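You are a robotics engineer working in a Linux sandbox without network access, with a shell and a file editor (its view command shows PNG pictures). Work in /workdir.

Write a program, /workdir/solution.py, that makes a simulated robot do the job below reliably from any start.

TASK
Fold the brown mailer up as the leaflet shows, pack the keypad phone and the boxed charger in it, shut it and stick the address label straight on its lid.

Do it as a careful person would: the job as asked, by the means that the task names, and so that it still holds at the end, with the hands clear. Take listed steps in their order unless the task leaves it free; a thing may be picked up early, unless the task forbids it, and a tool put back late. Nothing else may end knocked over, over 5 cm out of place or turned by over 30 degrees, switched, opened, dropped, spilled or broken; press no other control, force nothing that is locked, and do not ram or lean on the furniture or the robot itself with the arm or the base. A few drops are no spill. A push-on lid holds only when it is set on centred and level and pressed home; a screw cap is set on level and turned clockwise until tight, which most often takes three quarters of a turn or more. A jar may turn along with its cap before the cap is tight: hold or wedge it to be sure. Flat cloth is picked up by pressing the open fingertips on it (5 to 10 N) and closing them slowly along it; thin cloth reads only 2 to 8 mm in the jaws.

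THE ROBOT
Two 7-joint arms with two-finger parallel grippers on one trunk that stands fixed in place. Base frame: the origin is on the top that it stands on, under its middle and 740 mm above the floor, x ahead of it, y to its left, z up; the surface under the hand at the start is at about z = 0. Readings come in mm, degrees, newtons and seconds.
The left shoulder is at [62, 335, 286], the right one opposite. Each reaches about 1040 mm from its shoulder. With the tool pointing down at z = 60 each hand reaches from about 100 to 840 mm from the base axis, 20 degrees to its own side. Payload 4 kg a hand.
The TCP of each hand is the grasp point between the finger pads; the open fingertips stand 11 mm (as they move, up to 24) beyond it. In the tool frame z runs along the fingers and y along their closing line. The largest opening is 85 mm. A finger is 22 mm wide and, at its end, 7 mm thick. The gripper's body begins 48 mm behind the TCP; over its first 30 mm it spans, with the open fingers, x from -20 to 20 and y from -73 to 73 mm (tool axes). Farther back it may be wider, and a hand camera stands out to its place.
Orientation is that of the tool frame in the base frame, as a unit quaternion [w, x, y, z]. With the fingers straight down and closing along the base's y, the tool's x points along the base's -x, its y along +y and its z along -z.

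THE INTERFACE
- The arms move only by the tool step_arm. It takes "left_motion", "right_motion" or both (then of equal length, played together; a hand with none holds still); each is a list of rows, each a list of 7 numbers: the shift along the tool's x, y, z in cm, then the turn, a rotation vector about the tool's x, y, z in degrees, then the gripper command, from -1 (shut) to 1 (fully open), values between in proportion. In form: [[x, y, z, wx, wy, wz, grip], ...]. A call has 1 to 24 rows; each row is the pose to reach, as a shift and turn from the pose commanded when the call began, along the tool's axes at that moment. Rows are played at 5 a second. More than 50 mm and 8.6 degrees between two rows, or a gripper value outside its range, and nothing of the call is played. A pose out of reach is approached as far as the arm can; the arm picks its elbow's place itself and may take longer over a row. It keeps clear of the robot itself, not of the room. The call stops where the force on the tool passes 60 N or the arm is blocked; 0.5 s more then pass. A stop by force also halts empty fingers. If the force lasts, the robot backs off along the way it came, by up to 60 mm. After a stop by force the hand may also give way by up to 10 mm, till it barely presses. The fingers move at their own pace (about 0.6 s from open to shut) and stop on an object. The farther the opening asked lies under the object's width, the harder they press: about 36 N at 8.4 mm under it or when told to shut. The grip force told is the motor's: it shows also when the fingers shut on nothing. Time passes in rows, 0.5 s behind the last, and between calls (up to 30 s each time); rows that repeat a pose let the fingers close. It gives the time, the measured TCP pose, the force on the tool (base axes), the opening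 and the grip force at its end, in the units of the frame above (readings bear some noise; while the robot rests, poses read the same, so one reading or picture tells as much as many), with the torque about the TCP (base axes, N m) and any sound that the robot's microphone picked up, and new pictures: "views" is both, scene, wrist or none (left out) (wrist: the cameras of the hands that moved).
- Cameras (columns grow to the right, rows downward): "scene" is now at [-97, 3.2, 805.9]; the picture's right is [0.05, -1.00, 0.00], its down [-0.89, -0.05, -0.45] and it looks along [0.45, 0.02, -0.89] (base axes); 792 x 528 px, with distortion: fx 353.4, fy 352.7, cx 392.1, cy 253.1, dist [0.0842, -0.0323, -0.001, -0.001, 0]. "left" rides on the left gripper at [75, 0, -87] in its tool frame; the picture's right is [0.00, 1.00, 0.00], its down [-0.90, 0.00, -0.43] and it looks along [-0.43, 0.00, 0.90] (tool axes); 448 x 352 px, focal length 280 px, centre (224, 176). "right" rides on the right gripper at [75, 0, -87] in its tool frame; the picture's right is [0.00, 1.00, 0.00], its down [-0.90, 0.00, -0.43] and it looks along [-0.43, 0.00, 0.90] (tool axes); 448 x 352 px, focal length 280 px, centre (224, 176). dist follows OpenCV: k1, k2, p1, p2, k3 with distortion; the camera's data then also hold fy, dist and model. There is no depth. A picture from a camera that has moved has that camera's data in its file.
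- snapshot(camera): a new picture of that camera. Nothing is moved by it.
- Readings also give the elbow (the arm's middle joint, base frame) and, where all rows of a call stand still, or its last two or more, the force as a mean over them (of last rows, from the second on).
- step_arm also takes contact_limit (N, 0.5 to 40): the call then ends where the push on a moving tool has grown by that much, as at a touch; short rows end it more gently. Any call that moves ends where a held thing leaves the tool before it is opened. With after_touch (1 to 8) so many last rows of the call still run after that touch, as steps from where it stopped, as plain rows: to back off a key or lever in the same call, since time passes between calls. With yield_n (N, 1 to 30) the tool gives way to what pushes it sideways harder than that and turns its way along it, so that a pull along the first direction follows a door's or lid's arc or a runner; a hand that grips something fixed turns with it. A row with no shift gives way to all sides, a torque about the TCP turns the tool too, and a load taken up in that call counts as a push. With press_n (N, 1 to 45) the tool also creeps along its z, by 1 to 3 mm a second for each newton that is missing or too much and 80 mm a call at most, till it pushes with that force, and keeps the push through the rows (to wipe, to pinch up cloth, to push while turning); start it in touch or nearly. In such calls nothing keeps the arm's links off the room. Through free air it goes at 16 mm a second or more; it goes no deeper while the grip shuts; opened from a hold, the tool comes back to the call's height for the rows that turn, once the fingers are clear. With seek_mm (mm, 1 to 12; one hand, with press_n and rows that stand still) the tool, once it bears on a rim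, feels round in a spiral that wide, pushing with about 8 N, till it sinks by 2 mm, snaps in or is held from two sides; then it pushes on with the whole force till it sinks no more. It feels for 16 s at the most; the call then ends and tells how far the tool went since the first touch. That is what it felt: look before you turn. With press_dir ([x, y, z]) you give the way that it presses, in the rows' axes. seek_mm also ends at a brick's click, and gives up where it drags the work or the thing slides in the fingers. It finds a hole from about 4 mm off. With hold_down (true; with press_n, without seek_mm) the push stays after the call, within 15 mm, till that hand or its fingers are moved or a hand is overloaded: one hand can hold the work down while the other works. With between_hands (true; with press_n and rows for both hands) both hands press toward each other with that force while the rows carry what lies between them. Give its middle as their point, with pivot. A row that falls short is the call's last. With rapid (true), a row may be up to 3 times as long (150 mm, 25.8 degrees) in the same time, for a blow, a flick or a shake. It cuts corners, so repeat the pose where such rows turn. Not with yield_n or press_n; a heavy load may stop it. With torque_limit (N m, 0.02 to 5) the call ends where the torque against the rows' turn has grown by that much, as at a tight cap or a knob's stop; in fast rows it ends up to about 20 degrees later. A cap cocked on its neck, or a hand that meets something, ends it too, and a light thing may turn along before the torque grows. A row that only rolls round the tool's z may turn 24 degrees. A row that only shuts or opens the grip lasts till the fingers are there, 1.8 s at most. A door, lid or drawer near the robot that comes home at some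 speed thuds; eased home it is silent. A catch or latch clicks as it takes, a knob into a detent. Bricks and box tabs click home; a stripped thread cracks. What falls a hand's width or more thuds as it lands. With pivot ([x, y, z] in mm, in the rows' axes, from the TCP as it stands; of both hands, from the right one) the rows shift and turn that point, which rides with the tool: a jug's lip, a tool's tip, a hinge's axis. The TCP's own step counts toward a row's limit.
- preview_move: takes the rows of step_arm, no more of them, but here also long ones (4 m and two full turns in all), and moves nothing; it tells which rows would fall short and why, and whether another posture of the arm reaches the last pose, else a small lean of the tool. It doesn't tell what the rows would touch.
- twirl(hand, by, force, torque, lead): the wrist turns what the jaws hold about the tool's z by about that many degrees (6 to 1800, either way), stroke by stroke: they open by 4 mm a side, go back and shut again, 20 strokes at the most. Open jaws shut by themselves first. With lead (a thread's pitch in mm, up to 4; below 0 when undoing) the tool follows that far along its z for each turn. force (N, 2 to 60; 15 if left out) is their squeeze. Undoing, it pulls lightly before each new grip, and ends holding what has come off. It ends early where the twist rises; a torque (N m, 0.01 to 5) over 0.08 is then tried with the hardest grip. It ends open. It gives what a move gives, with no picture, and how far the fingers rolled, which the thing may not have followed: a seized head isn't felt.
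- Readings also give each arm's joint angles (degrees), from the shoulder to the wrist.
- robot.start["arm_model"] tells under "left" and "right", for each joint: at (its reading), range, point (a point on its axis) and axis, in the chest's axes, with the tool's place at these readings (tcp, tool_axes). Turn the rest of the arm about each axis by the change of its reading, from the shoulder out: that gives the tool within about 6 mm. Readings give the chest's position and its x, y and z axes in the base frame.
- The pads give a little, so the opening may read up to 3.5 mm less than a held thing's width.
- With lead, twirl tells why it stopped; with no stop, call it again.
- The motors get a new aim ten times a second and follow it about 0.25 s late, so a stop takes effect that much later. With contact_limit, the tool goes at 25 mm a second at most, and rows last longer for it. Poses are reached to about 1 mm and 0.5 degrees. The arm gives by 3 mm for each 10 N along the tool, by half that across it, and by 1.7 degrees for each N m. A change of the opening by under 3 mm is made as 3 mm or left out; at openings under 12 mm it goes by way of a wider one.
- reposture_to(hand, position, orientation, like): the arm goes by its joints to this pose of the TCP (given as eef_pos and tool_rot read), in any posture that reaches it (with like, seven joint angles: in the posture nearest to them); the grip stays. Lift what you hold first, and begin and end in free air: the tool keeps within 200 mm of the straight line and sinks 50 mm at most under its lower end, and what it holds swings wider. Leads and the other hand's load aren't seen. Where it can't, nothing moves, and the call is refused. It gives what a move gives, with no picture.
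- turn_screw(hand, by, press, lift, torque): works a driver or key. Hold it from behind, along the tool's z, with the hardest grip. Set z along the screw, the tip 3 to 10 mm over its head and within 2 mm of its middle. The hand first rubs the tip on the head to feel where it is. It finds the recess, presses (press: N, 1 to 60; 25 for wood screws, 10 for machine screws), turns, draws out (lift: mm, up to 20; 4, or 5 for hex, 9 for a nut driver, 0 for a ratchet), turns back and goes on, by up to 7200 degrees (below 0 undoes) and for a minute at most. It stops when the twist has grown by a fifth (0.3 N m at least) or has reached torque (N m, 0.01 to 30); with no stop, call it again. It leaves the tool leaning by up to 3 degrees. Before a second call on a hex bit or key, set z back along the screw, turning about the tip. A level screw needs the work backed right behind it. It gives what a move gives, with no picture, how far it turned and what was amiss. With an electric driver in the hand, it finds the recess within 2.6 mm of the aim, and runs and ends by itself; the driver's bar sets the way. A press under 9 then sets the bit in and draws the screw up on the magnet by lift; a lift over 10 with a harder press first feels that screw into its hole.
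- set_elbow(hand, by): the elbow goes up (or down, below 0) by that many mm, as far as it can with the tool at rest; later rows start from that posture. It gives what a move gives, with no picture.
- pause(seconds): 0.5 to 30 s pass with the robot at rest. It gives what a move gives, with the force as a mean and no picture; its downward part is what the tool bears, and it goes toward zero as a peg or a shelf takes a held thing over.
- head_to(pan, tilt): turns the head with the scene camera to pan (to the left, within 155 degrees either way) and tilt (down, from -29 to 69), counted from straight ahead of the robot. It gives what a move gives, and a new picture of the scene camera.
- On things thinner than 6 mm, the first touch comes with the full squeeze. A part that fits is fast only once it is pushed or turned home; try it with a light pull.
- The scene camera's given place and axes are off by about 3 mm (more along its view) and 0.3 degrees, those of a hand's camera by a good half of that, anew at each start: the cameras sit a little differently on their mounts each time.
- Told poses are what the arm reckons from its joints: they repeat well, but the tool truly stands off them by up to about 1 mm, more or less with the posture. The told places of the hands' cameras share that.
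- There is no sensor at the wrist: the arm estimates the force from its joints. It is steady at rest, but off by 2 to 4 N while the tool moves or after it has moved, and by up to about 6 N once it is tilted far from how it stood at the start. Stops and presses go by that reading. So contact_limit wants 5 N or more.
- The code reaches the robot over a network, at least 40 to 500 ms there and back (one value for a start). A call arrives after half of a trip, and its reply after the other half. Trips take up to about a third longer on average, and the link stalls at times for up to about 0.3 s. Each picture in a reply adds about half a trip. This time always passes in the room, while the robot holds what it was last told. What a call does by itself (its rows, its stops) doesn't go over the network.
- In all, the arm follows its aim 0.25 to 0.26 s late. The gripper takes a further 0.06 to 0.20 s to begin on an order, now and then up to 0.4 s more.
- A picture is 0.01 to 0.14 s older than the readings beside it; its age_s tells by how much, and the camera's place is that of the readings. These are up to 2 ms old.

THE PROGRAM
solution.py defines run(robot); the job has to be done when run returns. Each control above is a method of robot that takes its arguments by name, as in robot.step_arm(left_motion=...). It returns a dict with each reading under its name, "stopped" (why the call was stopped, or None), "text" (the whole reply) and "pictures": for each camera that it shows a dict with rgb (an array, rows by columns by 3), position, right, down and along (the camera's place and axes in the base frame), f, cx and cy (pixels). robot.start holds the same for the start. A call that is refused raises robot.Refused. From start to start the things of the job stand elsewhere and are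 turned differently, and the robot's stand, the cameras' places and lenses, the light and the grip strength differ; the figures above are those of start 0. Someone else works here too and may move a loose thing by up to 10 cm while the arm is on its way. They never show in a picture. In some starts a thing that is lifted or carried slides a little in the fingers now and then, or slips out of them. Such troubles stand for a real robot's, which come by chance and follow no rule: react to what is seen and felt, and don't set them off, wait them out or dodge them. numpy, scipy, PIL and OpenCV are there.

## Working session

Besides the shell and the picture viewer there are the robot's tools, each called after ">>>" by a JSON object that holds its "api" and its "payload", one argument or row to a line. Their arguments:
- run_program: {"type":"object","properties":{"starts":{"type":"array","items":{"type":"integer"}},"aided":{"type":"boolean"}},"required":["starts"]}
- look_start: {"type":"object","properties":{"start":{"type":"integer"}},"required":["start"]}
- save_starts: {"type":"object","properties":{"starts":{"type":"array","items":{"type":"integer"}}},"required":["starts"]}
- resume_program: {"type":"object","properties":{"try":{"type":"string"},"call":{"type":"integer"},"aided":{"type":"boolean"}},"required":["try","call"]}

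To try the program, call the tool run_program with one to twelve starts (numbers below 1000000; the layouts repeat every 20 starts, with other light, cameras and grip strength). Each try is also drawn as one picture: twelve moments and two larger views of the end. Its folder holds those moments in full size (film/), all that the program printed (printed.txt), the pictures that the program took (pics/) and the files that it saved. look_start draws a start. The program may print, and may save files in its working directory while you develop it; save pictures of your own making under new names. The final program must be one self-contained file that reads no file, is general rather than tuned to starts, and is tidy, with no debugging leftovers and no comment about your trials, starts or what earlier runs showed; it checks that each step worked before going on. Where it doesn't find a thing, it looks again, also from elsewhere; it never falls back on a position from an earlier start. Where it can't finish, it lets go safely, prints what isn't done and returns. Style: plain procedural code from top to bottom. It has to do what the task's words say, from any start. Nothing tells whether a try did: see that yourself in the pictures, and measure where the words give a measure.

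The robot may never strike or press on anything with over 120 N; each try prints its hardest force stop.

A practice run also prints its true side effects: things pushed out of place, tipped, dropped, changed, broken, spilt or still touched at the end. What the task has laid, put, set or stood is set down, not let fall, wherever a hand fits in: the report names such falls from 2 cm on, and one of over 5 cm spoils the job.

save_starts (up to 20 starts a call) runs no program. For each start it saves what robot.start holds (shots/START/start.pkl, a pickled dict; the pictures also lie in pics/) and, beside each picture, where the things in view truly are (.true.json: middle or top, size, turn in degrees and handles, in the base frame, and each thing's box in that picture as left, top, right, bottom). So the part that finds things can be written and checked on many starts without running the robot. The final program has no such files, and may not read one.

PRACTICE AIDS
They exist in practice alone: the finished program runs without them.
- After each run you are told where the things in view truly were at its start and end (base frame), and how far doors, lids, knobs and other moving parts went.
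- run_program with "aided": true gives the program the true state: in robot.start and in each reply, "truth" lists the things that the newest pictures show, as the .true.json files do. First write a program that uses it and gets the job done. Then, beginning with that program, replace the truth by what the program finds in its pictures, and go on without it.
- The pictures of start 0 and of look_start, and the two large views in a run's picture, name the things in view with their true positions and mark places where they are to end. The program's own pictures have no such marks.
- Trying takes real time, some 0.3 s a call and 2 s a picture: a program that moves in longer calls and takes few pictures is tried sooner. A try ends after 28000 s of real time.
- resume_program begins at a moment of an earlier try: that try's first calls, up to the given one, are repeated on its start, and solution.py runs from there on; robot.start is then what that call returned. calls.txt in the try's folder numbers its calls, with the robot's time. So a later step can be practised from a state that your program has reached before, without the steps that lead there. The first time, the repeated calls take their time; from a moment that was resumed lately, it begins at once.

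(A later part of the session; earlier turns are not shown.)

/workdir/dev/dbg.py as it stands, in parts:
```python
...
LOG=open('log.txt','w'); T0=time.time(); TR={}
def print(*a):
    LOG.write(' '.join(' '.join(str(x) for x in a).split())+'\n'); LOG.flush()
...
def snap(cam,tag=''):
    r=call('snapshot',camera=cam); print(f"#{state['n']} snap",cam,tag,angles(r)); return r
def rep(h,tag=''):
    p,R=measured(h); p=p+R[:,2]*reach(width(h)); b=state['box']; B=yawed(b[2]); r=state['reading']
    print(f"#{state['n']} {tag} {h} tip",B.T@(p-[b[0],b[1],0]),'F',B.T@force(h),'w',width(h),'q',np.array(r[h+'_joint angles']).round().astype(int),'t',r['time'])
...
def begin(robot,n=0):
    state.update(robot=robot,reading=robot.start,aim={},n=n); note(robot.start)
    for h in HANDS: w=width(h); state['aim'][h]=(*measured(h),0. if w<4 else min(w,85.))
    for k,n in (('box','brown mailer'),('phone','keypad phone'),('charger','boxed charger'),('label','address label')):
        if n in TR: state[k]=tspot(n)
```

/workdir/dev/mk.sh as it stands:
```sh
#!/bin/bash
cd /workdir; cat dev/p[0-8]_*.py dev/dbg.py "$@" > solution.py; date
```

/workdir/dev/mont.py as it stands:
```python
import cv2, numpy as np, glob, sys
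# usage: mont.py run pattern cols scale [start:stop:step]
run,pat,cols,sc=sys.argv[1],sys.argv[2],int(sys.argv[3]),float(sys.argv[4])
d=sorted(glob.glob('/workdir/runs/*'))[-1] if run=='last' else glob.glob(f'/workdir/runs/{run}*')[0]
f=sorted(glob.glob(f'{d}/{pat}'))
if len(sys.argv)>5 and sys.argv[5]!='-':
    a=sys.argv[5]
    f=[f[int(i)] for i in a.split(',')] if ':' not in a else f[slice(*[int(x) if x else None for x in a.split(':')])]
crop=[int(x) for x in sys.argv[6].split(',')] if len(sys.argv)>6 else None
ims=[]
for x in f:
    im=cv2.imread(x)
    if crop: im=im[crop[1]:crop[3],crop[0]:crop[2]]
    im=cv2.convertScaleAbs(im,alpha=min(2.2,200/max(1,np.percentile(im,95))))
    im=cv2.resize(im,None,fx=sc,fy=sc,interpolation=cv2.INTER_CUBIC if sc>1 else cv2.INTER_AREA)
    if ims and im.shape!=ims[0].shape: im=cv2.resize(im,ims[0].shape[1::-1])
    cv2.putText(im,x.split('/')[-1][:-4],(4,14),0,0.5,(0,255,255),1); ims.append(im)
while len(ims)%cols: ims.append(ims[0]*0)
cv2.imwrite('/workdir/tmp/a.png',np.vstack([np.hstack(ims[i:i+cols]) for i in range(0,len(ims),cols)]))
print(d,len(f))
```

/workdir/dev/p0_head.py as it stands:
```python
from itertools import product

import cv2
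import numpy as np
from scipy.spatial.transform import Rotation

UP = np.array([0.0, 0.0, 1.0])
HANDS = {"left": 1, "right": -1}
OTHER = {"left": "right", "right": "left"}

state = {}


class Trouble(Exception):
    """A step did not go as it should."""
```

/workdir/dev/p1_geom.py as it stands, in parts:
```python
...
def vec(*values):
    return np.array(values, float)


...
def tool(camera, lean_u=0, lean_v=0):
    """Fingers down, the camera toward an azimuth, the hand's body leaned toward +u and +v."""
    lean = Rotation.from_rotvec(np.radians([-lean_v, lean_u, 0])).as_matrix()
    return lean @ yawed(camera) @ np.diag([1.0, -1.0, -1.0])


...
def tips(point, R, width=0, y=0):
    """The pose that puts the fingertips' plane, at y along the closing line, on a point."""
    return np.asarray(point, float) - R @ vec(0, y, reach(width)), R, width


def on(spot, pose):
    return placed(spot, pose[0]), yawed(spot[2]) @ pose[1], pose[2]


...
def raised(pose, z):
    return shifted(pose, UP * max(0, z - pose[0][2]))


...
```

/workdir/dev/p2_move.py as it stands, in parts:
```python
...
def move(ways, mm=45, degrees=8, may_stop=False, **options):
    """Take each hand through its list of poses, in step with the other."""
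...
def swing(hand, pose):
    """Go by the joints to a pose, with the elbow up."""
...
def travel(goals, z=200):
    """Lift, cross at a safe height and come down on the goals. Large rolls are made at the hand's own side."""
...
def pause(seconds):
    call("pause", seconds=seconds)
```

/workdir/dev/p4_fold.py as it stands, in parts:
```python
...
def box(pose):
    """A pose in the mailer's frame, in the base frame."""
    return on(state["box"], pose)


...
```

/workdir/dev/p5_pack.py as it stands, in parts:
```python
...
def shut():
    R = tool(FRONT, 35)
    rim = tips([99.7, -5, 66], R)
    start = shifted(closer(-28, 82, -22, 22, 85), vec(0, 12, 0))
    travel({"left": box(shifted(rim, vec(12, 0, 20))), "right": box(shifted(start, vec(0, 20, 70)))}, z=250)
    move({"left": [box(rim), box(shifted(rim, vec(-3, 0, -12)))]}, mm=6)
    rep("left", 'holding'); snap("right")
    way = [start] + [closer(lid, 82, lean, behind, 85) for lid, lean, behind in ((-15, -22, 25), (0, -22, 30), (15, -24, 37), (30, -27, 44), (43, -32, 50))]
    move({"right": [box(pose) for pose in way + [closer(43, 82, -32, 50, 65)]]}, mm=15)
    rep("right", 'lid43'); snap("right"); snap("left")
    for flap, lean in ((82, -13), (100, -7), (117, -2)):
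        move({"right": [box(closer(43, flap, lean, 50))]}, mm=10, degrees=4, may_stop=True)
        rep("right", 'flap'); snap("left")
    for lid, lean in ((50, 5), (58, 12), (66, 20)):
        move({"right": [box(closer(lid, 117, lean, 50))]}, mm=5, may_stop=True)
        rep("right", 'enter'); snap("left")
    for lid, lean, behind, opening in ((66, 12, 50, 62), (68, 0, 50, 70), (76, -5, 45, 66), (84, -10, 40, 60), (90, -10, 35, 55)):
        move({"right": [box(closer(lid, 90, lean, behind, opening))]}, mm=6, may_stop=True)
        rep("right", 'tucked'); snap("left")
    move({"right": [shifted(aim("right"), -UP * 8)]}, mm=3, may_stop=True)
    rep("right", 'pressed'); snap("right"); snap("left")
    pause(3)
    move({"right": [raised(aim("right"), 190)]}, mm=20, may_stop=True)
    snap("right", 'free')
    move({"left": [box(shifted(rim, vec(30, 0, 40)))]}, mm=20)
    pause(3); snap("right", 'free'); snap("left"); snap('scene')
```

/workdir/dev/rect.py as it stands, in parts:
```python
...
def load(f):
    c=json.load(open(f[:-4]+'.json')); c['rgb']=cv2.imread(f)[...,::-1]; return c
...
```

```bash
cd /workdir && cat > dev/pr.sh <<'E'
#!/bin/bash
d=$(ls -d /workdir/runs/* | tail -1); echo $d; cat $(find $d -name log.txt) | cut -c1-200 | sed -E 's/(L|R)(FE|BE|OW)=(89|90) //g; s/(L|R)(IW|WT)=(8[0-9]|9[0-9]) //g; s/FW=90 //'; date
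E
dev/pr.sh
```

```text
/workdir/runs/033_start19
#258 swing left t 419.0
#260 swing left t 439.9
#263 gripped left tip [438.5 135.3 7.2] F [-1. 0.5 -1.8] w 47.2 q [ -36 30 -2 141 6 9 -154] t 443.7
#265 swing left t 451.2
#267 snap left over BW=89 LLW=95 lid=-23 TF=83 | [420.0, 38.0, 2.0] 91.0 t0
#268 down left tip [-28. 0.8 23. ] F [-0.6 -1.7 0.2] w 47.2 q [ 34 40 -5 104 -5 30 -124] t 456.7
#269 snap left BW=89 LLW=95 lid=-23 TF=83 | [420.0, 38.0, 2.0] 91.0 t0
#270 open left tip [-27.8 0.8 23.9] F [-0.3 -1.8 0.8] w 52.5 q [ 34 40 -5 104 -5 30 -124] t 457.9
#272 snap left up BW=89 LLW=95 lid=-23 TF=83 | [418.0, 38.0, 2.0] 91.0 t0
{'name': 'keypad phone', 'centre': [418.0, 39.0, 11.0], 'size': [112.0, 47.0, 16.0], 'yaw': -88.0, 'tilt': 0, 'foot_top_z': [3.0, 19.0]}
#273 swing left t 464.9
#274 behind left tip [ -0.2 -36.7 8.7] F [ 0.4 1. -0.3] w 0.0 q [ 46 41 7 107 7 24 -48] t 467.8
#275 pushed left tip [ 0.6 -2.9 8.7] F [-1.6 0.4 -0.1] w 0.0 q [ 37 42 -2 102 2 36 -41] t 470.1
#277 snap left up BW=89 LLW=95 lid=-23 RLW=97 TF=83 | [417.0, 39.0, 2.0] 91.0 t0
{'name': 'keypad phone', 'centre': [389.0, 38.0, 11.0], 'size': [112.0, 47.0, 16.0], 'yaw': -89.0, 'tilt': 0, 'foot_top_z': [3.0, 19.0]}
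CALL 278
#282 gripped left tip [472.8 -15.3 9.5] F [-0.9 -0.3 1.2] w 72.8 q [-24 39 4 114 -5 27 42] t 480.8
#284 swing left t 484.1
#286 snap left over BW=89 LLW=95 lid=-23 TF=83 | [417.0, 39.0, 2.0] 91.0 t0
#288 down left tip [ 0.3 -20.3 12.9] F [ 0.3 -1.3 -0.3] w 72.8 q [ 36 44 -2 100 2 36 -40] t 490.2
#289 snap left BW=89 LLW=95 lid=-23 | [417.0, 39.0, 2.0] 91.0 t0
#292 snap left up BW=89 LLW=95 lid=-23 TF=83 | [417.0, 39.0, 2.0] 91.0 t0
{'name': 'boxed charger', 'centre': [438.0, 39.0, 15.0], 'size': [74.0, 44.0, 24.0], 'yaw': -89.0, 'tilt': 0, 'foot_top_z': [3.0, 27.0]} {'name': 'keypad phone', 'centre': [389.0, 38.0, 11.0], 'size':
CALL 292
#295 holding left tip [98. -5.4 63.5] F [ 5.8 0.9 22.7] w 0.0 q [-21 40 -29 123 -44 26 38] t 500.0
#296 snap right BW=89 LLW=95 lid=-23 TF=83 | [417.0, 39.0, 2.0] 91.0 t0
#297 lid43 right tip [-15. -8.9 123. ] F [0.2 3.1 1.5] w 65.5 q [ 87 33 37 113 19 22 -164] t 504.4
#298 snap right BW=91 LLW=95 lid=37 TF=82 | [419.0, 38.0, 2.0] 92.0 t0
#299 snap left BW=91 LLW=95 lid=37 RLW=97 TF=82 | [419.0, 38.0, 2.0] 92.0 t0
#300 flap right tip [-15. -15.3 113.2] F [-1.2 2.3 2. ] w 69.3 q [ 59 33 14 100 3 39 -139] t 506.2
#301 snap left BW=91 LLW=95 lid=38 RLW=97 TF=88 | [419.0, 38.0, 2.0] 92.0 t0
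#302 flap right tip [-15.1 -11.6 109.9] F [-0.2 0.5 2.2] w 59.1 q [ 53 34 10 95 -1 46 -133] t 507.3
#303 snap left BW=91 LLW=95 lid=37 RLW=97 TF=104 | [419.0, 38.0, 2.0] 92.0 t0
#304 flap right tip [-14.8 -7.9 108. ] F [-0.5 0. 2.4] w 49.3 q [ 50 36 8 91 -4 52 -130] t 508.3
#305 snap left BW=91 LLW=95 lid=38 RLW=94 TF=118 | [419.0, 38.0, 2.0] 92.0 t0
#306 enter right tip [-14.2 -11.6 100.8] F [0.6 0.9 2.9] w 49.7 q [ 45 40 5 84 -8 60 -126] t 509.6
#307 snap left BW=91 LLW=95 lid=44 RLW=94 TF=118 | [419.0, 38.0, 2.0] 92.0 t0
#308 enter right tip [-14.3 -16. 92. ] F [-0.6 0.9 4.5] w 49.7 q [ 40 45 3 76 -11 68 -122] t 510.9
#309 snap left BW=91 LLW=95 lid=52 RLW=94 TF=118 | [419.0, 38.0, 2.0] 92.0 t0
#310 enter right tip [-14.5 -19. 82.5] F [1.2 0.1 4.9] w 49.7 q [ 37 52 2 68 -13 78 -120] t 512.1
#311 snap left BW=91 LLW=95 lid=60 RLW=94 TF=118 | [419.0, 38.0, 2.0] 92.0 t0
#312 tucked right tip [-14.7 -23.5 84.3] F [-0.8 3.8 4.4] w 63.3 q [ 40 47 4 75 -11 69 -121] t 513.5
#313 snap left BW=91 LLW=95 lid=57 RLW=94 TF=105 | [419.0, 38.0, 2.0] 92.0 t0
#314 tucked right tip [-14.5 -30.2 87.4] F [-1. 3.1 2.9] w 70.3 q [ 47 41 7 87 -7 53 -126] t 514.5
#315 snap left BW=91 LLW=95 lid=62 RLW=94 TF=83 | [419.0, 38.0, 2.0] 92.0 t0
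#316 tucked right tip [-14.1 -35.7 84.4] F [-0.1 3.3 1.8] w 66.8 q [ 50 40 10 90 -4 47 -129] t 515.9
#317 snap left BW=91 LLW=95 lid=72 RLW=94 TF=82 | [419.0, 37.0, 2.0] 92.0 t0
#318 tucked right tip [-15. -40.1 79.7] F [0.6 2.1 3.3] w 60.5 q [ 54 38 12 95 -2 40 -132] t 517.2
#319 snap left BW=91 LLW=95 lid=81 RLW=94 TF=75 | [419.0, 37.0, 2.0] 92.0 t0
#320 tucked right tip [-14.6 -41.1 75.5] F [-1.4 5.7 8.5] w 56.3 q [ 54 39 12 95 -2 40 -132] t 518.3
#321 snap left BW=91 LLW=95 lid=84 RLW=94 TF=62 | [420.0, 37.0, 2.0] 92.0 t0
#322 pressed right tip [-14.5 -40. 72.9] F [-3.3 9.1 19. ] w 57.0 q [ 53 39 12 94 -2 40 -132] t 519.5
#323 snap right BW=91 FW=91 LLW=95 lid=86 RLW=94 TF=54 | [420.0, 37.0, 2.0] 92.0 t0
#324 snap left BW=91 FW=91 LLW=95 lid=86 RLW=94 TF=54 | [420.0, 37.0, 2.0] 92.0 t0
#327 snap right free BW=91 FW=91 LLW=95 lid=52 RLW=94 TF=67 | [420.0, 37.0, 2.0] 92.0 t0
#330 snap right free BW=91 FW=91 LLW=94 lid=52 RLW=94 TF=67 | [420.0, 37.0, 2.0] 92.0 t0
#331 snap left BW=91 FW=91 LLW=94 lid=52 RLW=94 TF=67 | [420.0, 37.0, 2.0] 92.0 t0
#332 snap scene BW=91 FW=91 LLW=94 lid=52 RLW=94 TF=67 | [420.0, 37.0, 2.0] 92.0 t0
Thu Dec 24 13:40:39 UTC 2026
```

```bash
cd /workdir && python3 - <<'E'
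s=open('dev/p5_pack.py').read()
s=s.replace("((82, -13), (100, -7), (117, -2))","((82, -17), (100, -12), (117, -8))")
s=s.replace("((50, 5), (58, 12), (66, 20))","((56, 5), (68, 16), (77, 24))")
s=s.replace("((66, 12, 50, 62), (68, 0, 50, 70), (76, -5, 45, 66), (84, -10, 40, 60), (90, -10, 35, 55))","((79, 12, 50, 60), (81, 0, 48, 64), (86, -10, 40, 55), (92, -10, 25, 40))")
open('dev/p5_pack.py','w').write(s)
E
cat > dev/e15.py <<'E'
def run(robot):
    begin(robot,292); state.update(mat=(440,124,0),box=(417,39,91),label=(203,-204,-124))
    state.pop('phone',0); state.pop('charger',0)
    shut()
E
dev/mk.sh dev/e15.py
```

```text
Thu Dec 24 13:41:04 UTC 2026
```

>>> {"api": "resume_program", "payload": {
  "try": "033_start19",
  "call": 292,
  "aided": true
}}

```text
start 19: the program ran to its end; ended at 529 s after 38 calls; force stops 0; side effects: none; picture: runs/034_start19/film.png
truly, at the start (base frame, mm): brown mailer middle [315.0, 219.0, 2.0], turned 65.0 degrees; keypad phone middle [247.0, 473.0, 8.0], turned 1.0 degrees; brown mailer inside top [311.0, 220.0, 3.0], turned 65.0 degrees; boxed charger middle [424.0, 512.0, 12.0], turned -100.0 degrees; address label middle [203.0, -204.0, 75.0], turned -124.0 degrees; brown mailer front wall middle [392.0, 182.0, 2.0], turned to 0.0 degrees (shut 90.0, open 0.0); brown mailer left front ear middle [340.0, 75.0, 2.0], turned to -0.0 degrees (shut 90.0, open 0.0); brown mailer left outer wall middle [259.0, 101.0, 2.0], turned to -0.0 degrees (shut 90.0, open 0.0); leaflet middle [632.0, 484.0, 133.0], turned -91.0 degrees; brown mailer right front ear middle [442.0, 290.0, 2.0], turned to -0.0 degrees (shut 90.0, open 0.0); brown mailer right inner wall middle [400.0, 398.0, 2.0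], turned to 0.0 degrees (shut 90.0, open 0.0); brown mailer left wall top middle [244.0, 70.0, 2.0], turned to 0.0 degrees (shut 90.0, open 0.0); brown mailer right wall top middle [385.0, 368.0, 2.0], turned to 0.0 degrees (shut 90.0, open 0.0); brown mailer left inner wall middle [229.0, 39.0, 2.0], turned to 0.0 degrees (shut 90.0, open 0.0); brown mailer right outer wall middle [371.0, 336.0, 2.0], turned to -0.0 degrees (shut 90.0, open 0.0); brown mailer right back ear middle [290.0, 362.0, 2.0], turned to 0.0 degrees (shut 90.0, open 0.0)
truly, at the end (base frame, mm): brown mailer middle [420.0, 37.0, 2.0], turned 92.0 degrees; boxed charger middle [441.0, 38.0, 15.0], turned -88.0 degrees; address label middle [203.0, -204.0, 75.0], turned -124.0 degrees; brown mailer right wall top middle [417.0, 132.0, 64.0], turned to 92.1 degrees (shut 90.0, open 0.0); brown mailer right lid wing middle [421.0, 122.0, 51.0], turned to 93.4 degrees (shut 90.0, open 0.0); brown mailer right outer wall middle [417.0, 135.0, 33.0], turned to 89.6 degrees (shut 90.0, open 0.0); brown mailer right inner wall middle [417.0, 128.0, 33.0], turned to 87.3 degrees (shut 90.0, open 0.0); brown mailer lid middle [419.0, 37.0, 74.0], turned to 78.5 degrees (shut 90.0, open 0.0); brown mailer tuck flap middle [471.0, 39.0, 55.0], turned to 99.1 degrees (shut 90.0, open 0.0); brown mailer left wall top middle [424.0, -58.0, 65.0], turned to 81.5 degrees (shut 90.0, open 0.0); brown mailer front wall middle [475.0, 39.0, 33.0], turned to 89.0 degrees (shut 90.0, open 0.0); brown mailer left lid wing middle [427.0, -48.0, 51.0], turned to 94.5 degrees (shut 90.0, open 0.0); brown mailer left inner wall middle [424.0, -55.0, 35.0], turned to 97.8 degrees (shut 90.0, open 0.0); brown mailer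 back wall middle [367.0, 35.0, 33.0], turned to 91.2 degrees (shut 90.0, open 0.0); brown mailer left outer wall middle [424.0, -62.0, 33.0], turned to 89.6 degrees (shut 90.0, open 0.0); leaflet middle [632.0, 484.0, 133.0], turned -91.0 degrees
truly, parts that move: brown mailer front wall turns from 90 (shut) to 0 (open) degrees: 0 at the start, 0 to 90.1 on the way, 89 at the end; brown mailer left front ear turns from 90 (shut) to 0 (open) degrees: -0 at the start, -0 to 89.5 on the way, 89.5 at the end; brown mailer left outer wall turns from 90 (shut) to 0 (open) degrees: -0 at the start, -0 to 89.6 on the way, 89.6 at the end; brown mailer right front ear turns from 90 (shut) to 0 (open) degrees: -0 at the start, -0 to 91 on the way, 89.5 at the end; brown mailer right inner wall turns from 90 (shut) to 0 (open) degrees: 0 at the start, 0 to 87.3 on the way, 87.3 at the end; brown mailer left wall top turns from 90 (shut) to 0 (open) degrees: 0 at the start, 0 to 81.5 on the way, 81.5 at the end; brown mailer right wall top turns from 90 (shut) to 0 (open) degrees: 0 at the start, 0 to 92.2 on the way, 92.1 at the end; brown mailer left inner wall turns from 90 (shut) to 0 (open) degrees: 0 at the start, 0 to 97.8 on the way, 97.8 at the end
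```

```bash
cd /workdir && dev/pr.sh
```

```text
/workdir/runs/034_start19
#295 holding left tip [98. -4.9 63.1] F [ 3.8 2.3 22.6] w 0.0 q [-21 40 -29 123 -43 26 37] t 499.5
#296 snap right BW=89 LLW=95 lid=-23 TF=83 | [418.0, 38.0, 2.0] 91.0 t0
#297 lid43 right tip [-15. -9.3 124.2] F [-1.7 2.5 2.9] w 65.5 q [ 87 33 37 114 20 21 -165] t 503.8
#298 snap right BW=91 LLW=95 lid=38 TF=82 | [418.0, 38.0, 2.0] 91.0 t0
#299 snap left BW=91 LLW=95 lid=38 RLW=97 TF=82 | [418.0, 38.0, 2.0] 91.0 t0
#300 flap right tip [-14.4 -13. 116.3] F [-0.2 2.8 3.2] w 65.5 q [ 65 32 19 103 4 36 -142] t 505.4
#301 snap left BW=91 LLW=95 lid=38 RLW=97 TF=85 | [418.0, 38.0, 2.0] 91.0 t0
#302 flap right tip [-14.7 -9.8 112.4] F [0.5 0.6 2.9] w 57.0 q [ 60 33 15 99 0 41 -137] t 506.9
#303 snap left BW=91 LLW=95 lid=38 RLW=97 TF=101 | [418.0, 38.0, 2.0] 91.0 t0
#304 flap right tip [-14.7 -5.4 110.2] F [-1.2 0.8 2.8] w 47.9 q [ 56 34 13 96 -2 45 -134] t 508.3
#305 snap left BW=91 LLW=95 lid=38 RLW=93 TF=118 | [418.0, 38.0, 2.0] 91.0 t0
#306 enter right tip [-14.6 -13.9 96.6] F [-0.4 1.3 3.6] w 47.9 q [ 46 41 8 84 -10 60 -124] t 509.7
#307 snap left BW=91 LLW=95 lid=50 RLW=93 TF=117 | [418.0, 38.0, 2.0] 91.0 t0
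#308 enter right tip [-14.4 -19.5 82.6] F [0.4 0.3 5.1] w 48.3 q [ 39 49 5 72 -14 73 -119] t 511.2
#309 snap left BW=91 LLW=95 lid=62 RLW=93 TF=117 | [418.0, 38.0, 2.0] 91.0 t0
#310 enter right tip [-14.4 -21.5 73.2] F [-0.2 0.3 7.9] w 47.9 q [ 36 56 3 62 -16 83 -118] t 512.5
#311 snap left BW=91 LLW=95 lid=70 RLW=93 TF=116 | [418.0, 38.0, 2.0] 91.0 t0
#312 tucked right tip [-14.2 -25.7 70.8] F [0.9 4.6 2. ] w 60.9 q [ 41 49 6 75 -13 68 -120] t 513.5
#313 snap left BW=91 FW=86 LLW=95 lid=75 RFE=91 RLW=93 TF=100 | [419.0, 37.0, 2.0] 91.0 t0
#314 tucked right tip [-14.5 -34.1 76.2] F [0.7 2.8 1.3] w 63.7 q [ 48 42 10 86 -9 52 -124] t 514.6
#315 snap left FW=88 LLW=95 lid=77 RFE=91 RLW=93 TF=100 | [420.0, 37.0, 2.0] 92.0 t0
#316 tucked right tip [-14.3 -37.6 76.7] F [-1.3 1.7 1.6] w 55.3 q [ 55 38 15 96 -4 39 -130] t 515.7
#317 snap left BW=91 FW=89 LLW=95 lid=83 RLW=93 TF=96 | [420.0, 37.0, 2.0] 92.0 t0
#318 tucked right tip [-14.1 -45.6 67.7] F [-0.4 1.1 2.3] w 40.2 q [ 55 40 15 94 -4 39 -130] t 516.8
#319 snap left BW=91 FW=89 LLW=95 lid=91 RFE=91 RLW=93 TF=89 | [420.0, 37.0, 2.0] 92.0 t0
#320 pressed right tip [-14.4 -45.1 66.4] F [-2. 4.6 12.7] w 40.9 q [ 55 40 15 95 -4 39 -130] t 518.0
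#321 snap right FW=89 LLW=95 lid=91 RFE=91 RLW=93 TF=88 | [420.0, 37.0, 2.0] 92.0 t0
#322 snap left FW=89 LLW=95 lid=91 RFE=91 RLW=93 TF=88 | [420.0, 37.0, 2.0] 92.0 t0
#325 snap right free BW=91 FW=89 LLW=95 lid=79 RFE=91 RLW=93 TF=99 | [420.0, 37.0, 2.0] 92.0 t0
#328 snap right free BW=91 FW=89 LLW=94 lid=78 RLW=93 TF=99 | [420.0, 37.0, 2.0] 92.0 t0
#329 snap left BW=91 FW=89 LLW=94 lid=78 RLW=93 TF=99 | [420.0, 37.0, 2.0] 92.0 t0
#330 snap scene BW=91 FW=89 LLW=94 lid=78 RLW=93 TF=99 | [420.0, 37.0, 2.0] 92.0 t0
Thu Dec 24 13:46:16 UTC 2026
```

```bash
cd /workdir && cat > dev/e16.py <<'E'
def run(robot):
    begin(robot,330); state.update(mat=(440,124,0),box=(420,37,92),label=(203,-204,-124))
    state.pop('phone',0); state.pop('charger',0)
    h='right'; R=tool(180)
    move({h:[box(tips([-15,-42,110],R))]})
    def precise(tag):
        snap('left',tag); print({k:TR[k]['now'] for k in ('lid','tuck flap','back wall','front wall') if k in TR})
    for z in (85,80,75,70,66,62,58,54,50):
        move({h:[box(tips([-15,-42,z],R))]},mm=5); pause(0.5); rep(h); precise('')
    move({h:[box(tips([-15,-42,100],R))]},mm=10); precise('free')
    move({h:[box(tips([-15,-42,60],R))]},mm=10); pause(25); rep(h)
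    move({h:[box(tips([-15,-42,100],R))]},mm=10); precise('free'); pause(3); precise('free')
E
dev/mk.sh dev/e16.py
```

```text
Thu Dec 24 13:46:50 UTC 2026
```

>>> {"api": "resume_program", "payload": {
  "try": "034_start19",
  "call": 330,
  "aided": true
}}

```text
start 19: the program ran to its end; ended at 582 s after 36 calls; force stops 0; side effects: none; picture: runs/035_start19/film.png
truly, at the start (base frame, mm): brown mailer middle [315.0, 219.0, 2.0], turned 65.0 degrees; keypad phone middle [247.0, 473.0, 8.0], turned 1.0 degrees; brown mailer inside top [311.0, 220.0, 3.0], turned 65.0 degrees; boxed charger middle [424.0, 512.0, 12.0], turned -100.0 degrees; address label middle [203.0, -204.0, 75.0], turned -124.0 degrees; brown mailer front wall middle [392.0, 182.0, 2.0], turned to 0.0 degrees (shut 90.0, open 0.0); brown mailer left front ear middle [340.0, 75.0, 2.0], turned to -0.0 degrees (shut 90.0, open 0.0); brown mailer left outer wall middle [259.0, 101.0, 2.0], turned to -0.0 degrees (shut 90.0, open 0.0); leaflet middle [632.0, 484.0, 133.0], turned -91.0 degrees; brown mailer right front ear middle [442.0, 290.0, 2.0], turned to -0.0 degrees (shut 90.0, open 0.0); brown mailer right inner wall middle [400.0, 398.0, 2.0], turned to 0.0 degrees (shut 90.0, open 0.0); brown mailer left wall top middle [244.0, 70.0, 2.0], turned to 0.0 degrees (shut 90.0, open 0.0); brown mailer right wall top middle [385.0, 368.0, 2.0], turned to 0.0 degrees (shut 90.0, open 0.0); brown mailer left inner wall middle [229.0, 39.0, 2.0], turned to 0.0 degrees (shut 90.0, open 0.0); brown mailer right outer wall middle [371.0, 336.0, 2.0], turned to -0.0 degrees (shut 90.0, open 0.0); brown mailer right back ear middle [290.0, 362.0, 2.0], turned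 to 0.0 degrees (shut 90.0, open 0.0)
truly, at the end (base frame, mm): brown mailer middle [421.0, 37.0, 2.0], turned 92.0 degrees; address label middle [203.0, -204.0, 75.0], turned -124.0 degrees; brown mailer lid middle [420.0, 37.0, 62.0], turned to 91.2 degrees (shut 90.0, open 0.0); brown mailer right wall top middle [417.0, 132.0, 64.0], turned to 92.0 degrees (shut 90.0, open 0.0); brown mailer front wall middle [475.0, 39.0, 33.0], turned to 89.2 degrees (shut 90.0, open 0.0); brown mailer tuck flap middle [472.0, 39.0, 32.0], turned to 88.4 degrees (shut 90.0, open 0.0); brown mailer right outer wall middle [417.0, 136.0, 33.0], turned to 89.6 degrees (shut 90.0, open 0.0); brown mailer right lid wing middle [417.0, 123.0, 39.0], turned to 93.4 degrees (shut 90.0, open 0.0); brown mailer right inner wall middle [417.0, 128.0, 33.0], turned to 87.3 degrees (shut 90.0, open 0.0); brown mailer left wall top middle [424.0, -58.0, 65.0], turned to 81.4 degrees (shut 90.0, open 0.0); brown mailer left lid wing middle [423.0, -48.0, 39.0], turned to 94.5 degrees (shut 90.0, open 0.0); brown mailer left front ear middle [455.0, -57.0, 32.0], turned to 89.5 degrees (shut 90.0, open 0.0); brown mailer left inner wall middle [424.0, -54.0, 35.0], turned to 97.8 degrees (shut 90.0, open 0.0); brown mailer left outer wall middle [424.0, -61.0, 33.0], turned to 89.6 degrees (shut 90.0, open 0.0); brown mailer back wall middle [367.0, 35.0, 33.0], turned to 91.2 degrees (shut 90.0, open 0.0); label feeder middle [234.0, -224.0, 38.0], turned -124.0 degrees
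truly, parts that move: brown mailer front wall turns from 90 (shut) to 0 (open) degrees: 0 at the start, 0 to 90.1 on the way, 89.2 at the end; brown mailer left front ear turns from 90 (shut) to 0 (open) degrees: -0 at the start, -0 to 89.5 on the way, 89.5 at the end; brown mailer left outer wall turns from 90 (shut) to 0 (open) degrees: -0 at the start, -0 to 89.6 on the way, 89.6 at the end; brown mailer right front ear turns from 90 (shut) to 0 (open) degrees: -0 at the start, -0 to -0 on the way, -0 at the end; brown mailer right inner wall turns from 90 (shut) to 0 (open) degrees: 0 at the start, 0 to 87.3 on the way, 87.3 at the end; brown mailer left wall top turns from 90 (shut) to 0 (open) degrees: 0 at the start, 0 to 81.5 on the way, 81.4 at the end; brown mailer right wall top turns from 90 (shut) to 0 (open) degrees: 0 at the start, 0 to 92.2 on the way, 92 at the end; brown mailer left inner wall turns from 90 (shut) to 0 (open) degrees: 0 at the start, 0 to 97.8 on the way, 97.8 at the end
```

```bash
cd /workdir && dev/pr.sh | grep -v snap
```

```text
/workdir/runs/035_start19
#333 right tip [-14.7 -42. 84.8] F [0.3 0.3 0.6] w 0.0 q [ 47 42 10 84 -9 55 -122] t 532.7
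{'lid': 78.5, 'tuck flap': 99.1, 'back wall': 91.2, 'front wall': 89.0}
#336 right tip [-14.4 -42.1 79.9] F [ 0.6 -0.2 1.3] w 0.0 q [ 47 42 10 84 -9 55 -122] t 534.6
{'lid': 80.7, 'tuck flap': 97.6, 'back wall': 91.2, 'front wall': 89.2}
#339 right tip [-14.4 -41.6 74.5] F [0.6 0.4 0.9] w 0.0 q [ 47 43 10 84 -9 54 -122] t 536.5
{'lid': 83.8, 'tuck flap': 95.3, 'back wall': 91.2, 'front wall': 89.3}
#342 right tip [-14.4 -41.9 69.7] F [ 1.3 -0. 1.2] w 0.0 q [ 47 43 10 85 -9 53 -122] t 538.4
{'lid': 86.5, 'tuck flap': 93.0, 'back wall': 91.2, 'front wall': 89.3}
#345 right tip [-14.4 -42. 66.4] F [ 0.6 -0.1 1.7] w 0.0 q [ 47 43 10 85 -9 53 -122] t 540.3
{'lid': 88.7, 'tuck flap': 91.0, 'back wall': 91.1, 'front wall': 89.2}
#348 right tip [-14.5 -42.1 62.3] F [0.5 0.1 1.8] w 0.0 q [ 47 44 10 85 -9 52 -122] t 542.2
{'lid': 91.2, 'tuck flap': 88.4, 'back wall': 91.1, 'front wall': 89.2}
#351 right tip [-14.5 -42.1 61.7] F [-0.4 1.8 7.6] w 0.0 q [ 47 44 10 85 -9 52 -122] t 544.1
{'lid': 91.4, 'tuck flap': 88.2, 'back wall': 91.2, 'front wall': 89.2}
#354 right tip [-14.4 -42.2 61.5] F [-2.4 4. 15.4] w 0.0 q [ 47 44 10 85 -9 52 -122] t 546.1
{'lid': 91.3, 'tuck flap': 88.3, 'back wall': 91.2, 'front wall': 89.2}
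#357 right tip [-14.3 -42.4 61.4] F [-3.3 4.7 22.1] w 0.0 q [ 47 44 10 85 -9 52 -122] t 548.0
{'lid': 91.3, 'tuck flap': 88.3, 'back wall': 91.2, 'front wall': 89.2}
{'lid': 91.2, 'tuck flap': 88.4, 'back wall': 91.2, 'front wall': 89.2}
#362 right tip [-14.5 -41.9 61.7] F [-0.3 0.6 4.9] w 0.0 q [ 47 44 10 85 -10 52 -122] t 576.6
{'lid': 91.2, 'tuck flap': 88.4, 'back wall': 91.2, 'front wall': 89.2}
{'lid': 91.2, 'tuck flap': 88.4, 'back wall': 91.2, 'front wall': 89.2}
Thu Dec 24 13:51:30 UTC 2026
```

```bash
cd /workdir && cat > dev/e17.py <<'E'
def run(robot):
    begin(robot,366); state.update(mat=(440,124,0),box=(421,37,92),label=(203,-204,-124))
    state.pop('phone',0); state.pop('charger',0)
    h='right'; L=state['label']
    travel({'left':(vec(380,300,230),tool(0),0)},z=150)
    travel({h:on(L,tips([0,-90,170],tool(90),85))},z=200); r=snap(h); print([e for e in r['truth'] if 'label' in e['name']])
    for e in r['truth']:
        if 'label' in e['name']: LOG.write(str(e)+'\n')
    rep(h)
    move({h:[on(L,tips([0,-110,110],tool(90,0,-30),85))]}); snap(h); rep(h)
    move({h:[on(L,tips([0,-90,85],tool(90,0,-60),85))]}); snap(h); rep(h)
E
dev/mk.sh dev/e17.py; cat shots/19/pics/*scene*.true.json | python3 -c "
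import json,sys
for e in json.load(sys.stdin) if True else []:
    print(e)
" 2>&1 | grep -i label; ls shots/19 shots/19/pics; tail -3 runs/035_start19/calls.txt
```

```text
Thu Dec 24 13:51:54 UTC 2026
shots/19:
pics
start.pkl

shots/19/pics:
000_left.json
000_left.png
000_left.true.json
000_right.json
000_right.png
000_right.true.json
000_scene.json
000_scene.png
000_scene.true.json
364 578.0 s snapshot
365 581.6 s pause
366 581.7 s snapshot
```

>>> {"api": "resume_program", "payload": {
  "try": "035_start19",
  "call": 366,
  "aided": true
}}

```text
start 19: the program crashed; ended at 597 s after 10 calls; force stops 0; side effects: none; picture: runs/036_start19/film.png
truly, at the start (base frame, mm): brown mailer middle [315.0, 219.0, 2.0], turned 65.0 degrees; keypad phone middle [247.0, 473.0, 8.0], turned 1.0 degrees; brown mailer inside top [311.0, 220.0, 3.0], turned 65.0 degrees; boxed charger middle [424.0, 512.0, 12.0], turned -100.0 degrees; address label middle [203.0, -204.0, 75.0], turned -124.0 degrees; brown mailer front wall middle [392.0, 182.0, 2.0], turned to 0.0 degrees (shut 90.0, open 0.0); brown mailer left front ear middle [340.0, 75.0, 2.0], turned to -0.0 degrees (shut 90.0, open 0.0); brown mailer left outer wall middle [259.0, 101.0, 2.0], turned to -0.0 degrees (shut 90.0, open 0.0); leaflet middle [632.0, 484.0, 133.0], turned -91.0 degrees; brown mailer right front ear middle [442.0, 290.0, 2.0], turned to -0.0 degrees (shut 90.0, open 0.0); brown mailer right inner wall middle [400.0, 398.0, 2.0], turned to 0.0 degrees (shut 90.0, open 0.0); brown mailer left wall top middle [244.0, 70.0, 2.0], turned to 0.0 degrees (shut 90.0, open 0.0); brown mailer right wall top middle [385.0, 368.0, 2.0], turned to 0.0 degrees (shut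 90.0, open 0.0); brown mailer left inner wall middle [229.0, 39.0, 2.0], turned to 0.0 degrees (shut 90.0, open 0.0); brown mailer right outer wall middle [371.0, 336.0, 2.0], turned to -0.0 degrees (shut 90.0, open 0.0); brown mailer right back ear middle [290.0, 362.0, 2.0], turned to 0.0 degrees (shut 90.0, open 0.0)
truly, at the end (base frame, mm): address label middle [203.0, -204.0, 75.0], turned -124.0 degrees; label feeder middle [234.0, -224.0, 38.0], turned -124.0 degrees; brown mailer right wall top middle [417.0, 132.0, 64.0], turned to 92.0 degrees (shut 90.0, open 0.0); brown mailer right outer wall middle [417.0, 136.0, 33.0], turned to 89.6 degrees (shut 90.0, open 0.0); brown mailer right lid wing middle [417.0, 123.0, 39.0], turned to 93.4 degrees (shut 90.0, open 0.0); brown mailer right inner wall middle [417.0, 128.0, 33.0], turned to 87.3 degrees (shut 90.0, open 0.0); brown mailer lid middle [420.0, 37.0, 62.0], turned to 91.2 degrees (shut 90.0, open 0.0); brown mailer back wall middle [367.0, 35.0, 33.0], turned to 91.2 degrees (shut 90.0, open 0.0); brown mailer left wall top middle [424.0, -58.0, 65.0], turned to 81.4 degrees (shut 90.0, open 0.0); brown mailer left outer wall middle [424.0, -61.0, 33.0], turned to 89.6 degrees (shut 90.0, open 0.0); brown mailer left inner wall middle [424.0, -54.0, 35.0], turned to 97.8 degrees (shut 90.0, open 0.0); leaflet middle [632.0, 484.0, 133.0], turned -91.0 degrees; brown mailer tuck flap middle [472.0, 39.0, 32.0], turned to 88.4 degrees (shut 90.0, open 0.0); brown mailer front wall middle [475.0, 39.0, 33.0], turned to 89.2 degrees (shut 90.0, open 0.0)
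truly, parts that move: brown mailer front wall turns from 90 (shut) to 0 (open) degrees: 0 at the start, 0 to 89.3 on the way, 89.2 at the end; brown mailer left front ear turns from 90 (shut) to 0 (open) degrees: -0 at the start, -0 to -0 on the way, -0 at the end; brown mailer left outer wall turns from 90 (shut) to 0 (open) degrees: -0 at the start, -0 to 89.6 on the way, 89.6 at the end; brown mailer right front ear turns from 90 (shut) to 0 (open) degrees: -0 at the start, -0 to -0 on the way, -0 at the end; brown mailer right inner wall turns from 90 (shut) to 0 (open) degrees: 0 at the start, 0 to 87.3 on the way, 87.3 at the end; brown mailer left wall top turns from 90 (shut) to 0 (open) degrees: 0 at the start, 0 to 81.5 on the way, 81.4 at the end; brown mailer right wall top turns from 90 (shut) to 0 (open) degrees: 0 at the start, 0 to 92.1 on the way, 92 at the end; brown mailer left inner wall turns from 90 (shut) to 0 (open) degrees: 0 at the start, 0 to 97.8 on the way, 97.8 at the end
Traceback (most recent call last):
  File "solution.py", line 866, in run
    move({h:[on(L,tips([0,-90,85],tool(90,0,-60),85))]}); snap(h); rep(h)
    ~~~~^^^^^^^^^^^^^^^^^^^^^^^^^^^^^^^^^^^^^^^^^^^^^^^^
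  File "solution.py", line 221, in move
    raise Trouble(reply["stopped"] or "a pose was out of reach")
<run_path>.Trouble: a pose was out of reach
```

```bash
cd /workdir && dev/pr.sh; grep "^{" runs/036*/log.txt;  python3 dev/mont.py last 'pics/*_right.png' 3 1.1
```

```text
/workdir/runs/036_start19
#370 swing right t 590.6
#373 snap right BW=91 FW=89 lid=91 RLW=93 TF=88
[{'name': 'address label', 'centre': [203.0, -204.0, 75.0], 'size': [110.0, 92.0, 0.0], 'yaw': -124.0, 'tilt': 0, 'foot_top_z': [74.0, 76.0]}, {'name': 'label feeder', 'centre': [234.0, -224.0, 38.0],
{'name': 'address label', 'centre': [203.0, -204.0, 75.0], 'size': [110.0, 92.0, 0.0], 'yaw': -124.0, 'tilt': 0, 'foot_top_z': [74.0, 76.0]}
{'name': 'label feeder', 'centre': [234.0, -224.0, 38.0], 'size': [120.0, 118.0, 75.0], 'yaw': -124.0, 'tilt': 0, 'foot_top_z': [0.0, 75.0]}
#373 right tip [-180.8 299.3 170.2] F [ 0.6 0.5 -0.8] w 85.0 q [ 38 -6 -27 138 -4 47 -97] t 593.4
#375 snap right BW=91 FW=89 lid=91 RLW=93 TF=88
#375 right tip [-168.9 315.1 109.8] F [-0.5 0.9 0.8] w 85.0 q [ 83 26 -30 133 35 57 -175] t 595.5
#376 step_arm ["right hand out of reach, approached as far as the arm can: row 1 (row 1: the arm would meet the robot's body; short by 4.0 mm and 4.0 degrees)"]
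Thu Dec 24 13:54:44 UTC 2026
{'name': 'address label', 'centre': [203.0, -204.0, 75.0], 'size': [110.0, 92.0, 0.0], 'yaw': -124.0, 'tilt': 0, 'foot_top_z': [74.0, 76.0]}
{'name': 'label feeder', 'centre': [234.0, -224.0, 38.0], 'size': [120.0, 118.0, 75.0], 'yaw': -124.0, 'tilt': 0, 'foot_top_z': [0.0, 75.0]}
/workdir/runs/036_start19 2
```

View /workdir/tmp/a.png

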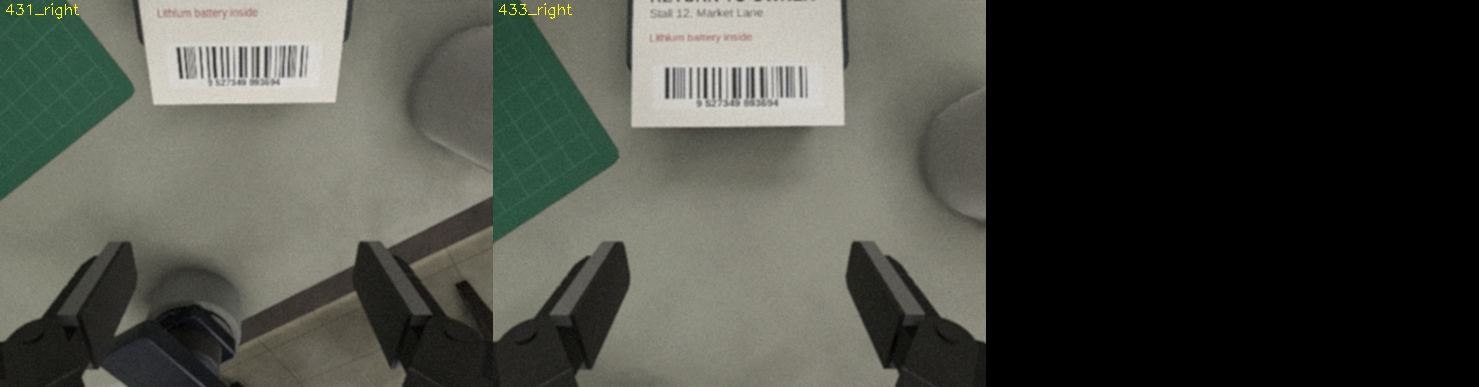

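```bash
cd /workdir && cat > tmp/lab.py <<'E'
import json,glob,pickle
exec(open('dev/p0_head.py').read()); exec(open('dev/p1_geom.py').read()); exec(open('dev/p2_move.py').read())
MATS=[(324,0,-45),(436,84,0),(420,36,0),(384,-28,0),(428,28,0),(428,224,0),(432,-168,0),(400,68,-45),(440,24,0),(432,-68,0),(432,24,0),(432,-68,0),(440,-76,0),(428,-72,0),(428,-76,0),(440,24,0),(436,24,0),(432,-172,0),(428,-76,0),(440,124,0)]
def truth(s):
    T={}
    for f in glob.glob(f'shots/{s}/pics/*.true.json'):
        d=json.load(open(f)); d=d if isinstance(d,list) else d.get('things',d)
        for e in d: T[e['name']]=e
    return T
if __name__=='__main__':
  print(str(json.load(open('shots/19/pics/000_scene.true.json')))[:300])
  for s in range(20):
    T=truth(s); sp=lambda n:(*T[n]['centre'][:2],T[n]['yaw']) if n in T else None
    L=sp('address label'); print(s,MATS[s],'L',L,'P',sp('keypad phone'),'C',sp('boxed charger'),'B',sp('brown mailer'))
E
python3 tmp/lab.py
```

```text
{'time_s': 0.0, 'things': [{'name': 'brown mailer', 'centre': [315.0, 219.0, 2.0], 'size': [196.0, 108.0, 3.0], 'yaw': 65.0, 'tilt': 0, 'foot_top_z': [0.0, 3.0], 'box': [308, 195, 404, 275]}, {'name': 'keypad phone', 'centre': [247.0, 473.0, 8.0], 'size': [112.0, 47.0, 16.0], 'yaw': 1.0, 'tilt': 0, 
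0 (324, 0, -45) L (132.0, -198.0, -117.0) P (553.0, 226.0, -118.0) C (470.0, 371.0, -157.0) B (214.0, 145.0, -125.0)
1 (436, 84, 0) L (433.0, -237.0, -90.0) P (338.0, 489.0, 8.0) C (409.0, 345.0, 83.0) B (349.0, 45.0, 157.0)
2 (420, 36, 0) L (438.0, -312.0, -63.0) P (135.0, 207.0, -126.0) C (273.0, 341.0, 20.0) B (334.0, 13.0, -115.0)
3 (384, -28, 0) L (252.0, -378.0, -67.0) P (299.0, 298.0, -37.0) C (102.0, 131.0, -97.0) B (355.0, -53.0, -69.0)
4 (428, 28, 0) L (351.0, -319.0, -78.0) P (281.0, 338.0, 35.0) C (425.0, 373.0, 54.0) B (258.0, 10.0, -80.0)
5 (428, 224, 0) L (240.0, -131.0, -54.0) P (167.0, 581.0, 146.0) C (375.0, 647.0, -42.0) B (344.0, 218.0, -84.0)
6 (432, -168, 0) L (191.0, -515.0, -89.0) P (174.0, 26.0, 175.0) C (369.0, 63.0, -30.0) B (347.0, -177.0, -128.0)
7 (400, 68, -45) L (158.0, -158.0, -157.0) P (501.0, 317.0, 97.0) C (543.0, 492.0, 147.0) B (287.0, 155.0, 9.0)
8 (440, 24, 0) L (288.0, -317.0, -65.0) P (169.0, 229.0, 85.0) C (396.0, 405.0, 147.0) B (434.0, 13.0, 87.0)
9 (432, -68, 0) L (436.0, -305.0, -102.0) P (301.0, 284.0, -151.0) C (430.0, 212.0, 46.0) B (289.0, -53.0, 6.0)
10 (432, 24, 0) L (202.0, -310.0, -57.0) P (284.0, 304.0, 1.0) C (424.0, 341.0, 26.0) B (242.0, 54.0, -56.0)
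11 (432, -68, 0) L (432.0, -353.0, -67.0) P (199.0, 303.0, -58.0) C (375.0, 196.0, 139.0) B (255.0, -46.0, 162.0)
12 (440, -76, 0) L (435.0, -404.0, -99.0) P (362.0, 196.0, 0.0) C (270.0, 282.0, -172.0) B (241.0, 40.0, -173.0)
13 (428, -72, 0) L (395.0, -414.0, -92.0) P (299.0, 226.0, 157.0) C (455.0, 311.0, -82.0) B (331.0, 20.0, -179.0)
14 (428, -76, 0) L (422.0, -349.0, -77.0) P (138.0, 167.0, -103.0) C (465.0, 278.0, 69.0) B (274.0, -85.0, -14.0)
15 (440, 24, 0) L (249.0, -249.0, -86.0) P (457.0, 451.0, 151.0) C (266.0, 268.0, -125.0) B (488.0, 41.0, 98.0)
16 (436, 24, 0) L (179.0, -230.0, -118.0) P (161.0, 197.0, -154.0) C (180.0, 412.0, -1.0) B (400.0, 33.0, -102.0)
17 (432, -172, 0) L (352.0, -510.0, -68.0) P (154.0, 209.0, 18.0) C (118.0, -7.0, 63.0) B (397.0, -177.0, -111.0)
18 (428, -76, 0) L (240.0, -404.0, -70.0) P (205.0, 146.0, 143.0) C (422.0, 321.0, 157.0) B (441.0, -66.0, 104.0)
19 (440, 124, 0) L (203.0, -204.0, -124.0) P (247.0, 473.0, 1.0) C (424.0, 512.0, -100.0) B (315.0, 219.0, 65.0)
```

```bash
cd /workdir && cat > dev/e18.py <<'E'
def lab(tag):
    snap('left',tag); e=TR['address label']; print('   label',e['centre'],e['yaw'],e['tilt'],e['foot_top_z'],{k:v for k,v in e.items() if k not in('name','centre','size','yaw','tilt','foot_top_z')})
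def run(robot):
    begin(robot); state['mat']=(436,84,0); L=state['label']; h='right'; R=tool(0,0,-20)
    def P(y,z,w,R=R):
        fwd=R[:,1]*np.sign(R[1,1]); return on(L,tips(vec(0,y,z)+fwd*w/2,R,w))
    swing('left',(vec(420,-60,250),tool(0,0,30),0))
    swing(h,raised(P(-58,62,60),200))
    move({h:[raised(P(-58,62,60),110),P(-58,62,60)],'left':[(vec(430,-90,130),tool(0,0,62),85)]}); lab('behind'); snap(h)
    for y,z,w in ((-42,62,60),(-39,68,50),(-35,74,30),(-29,78,16)):
        move({h:[P(y,z,w)]},mm=3,may_stop=True); lab(str((y,z,w))); rep(h)
    move({h:[P(-27,79,0)]},may_stop=True); lab('shut'); rep(h); snap(h)
    for y,z in ((-20,95),(-5,115),(15,140),(30,165),(30,190)):
        move({h:[P(y,z,0)]},mm=5,may_stop=True); lab(str((y,z))); rep(h)
    snap(h); pause(1); lab('still')
E
dev/mk.sh dev/e18.py
```

```text
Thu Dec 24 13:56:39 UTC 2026
```

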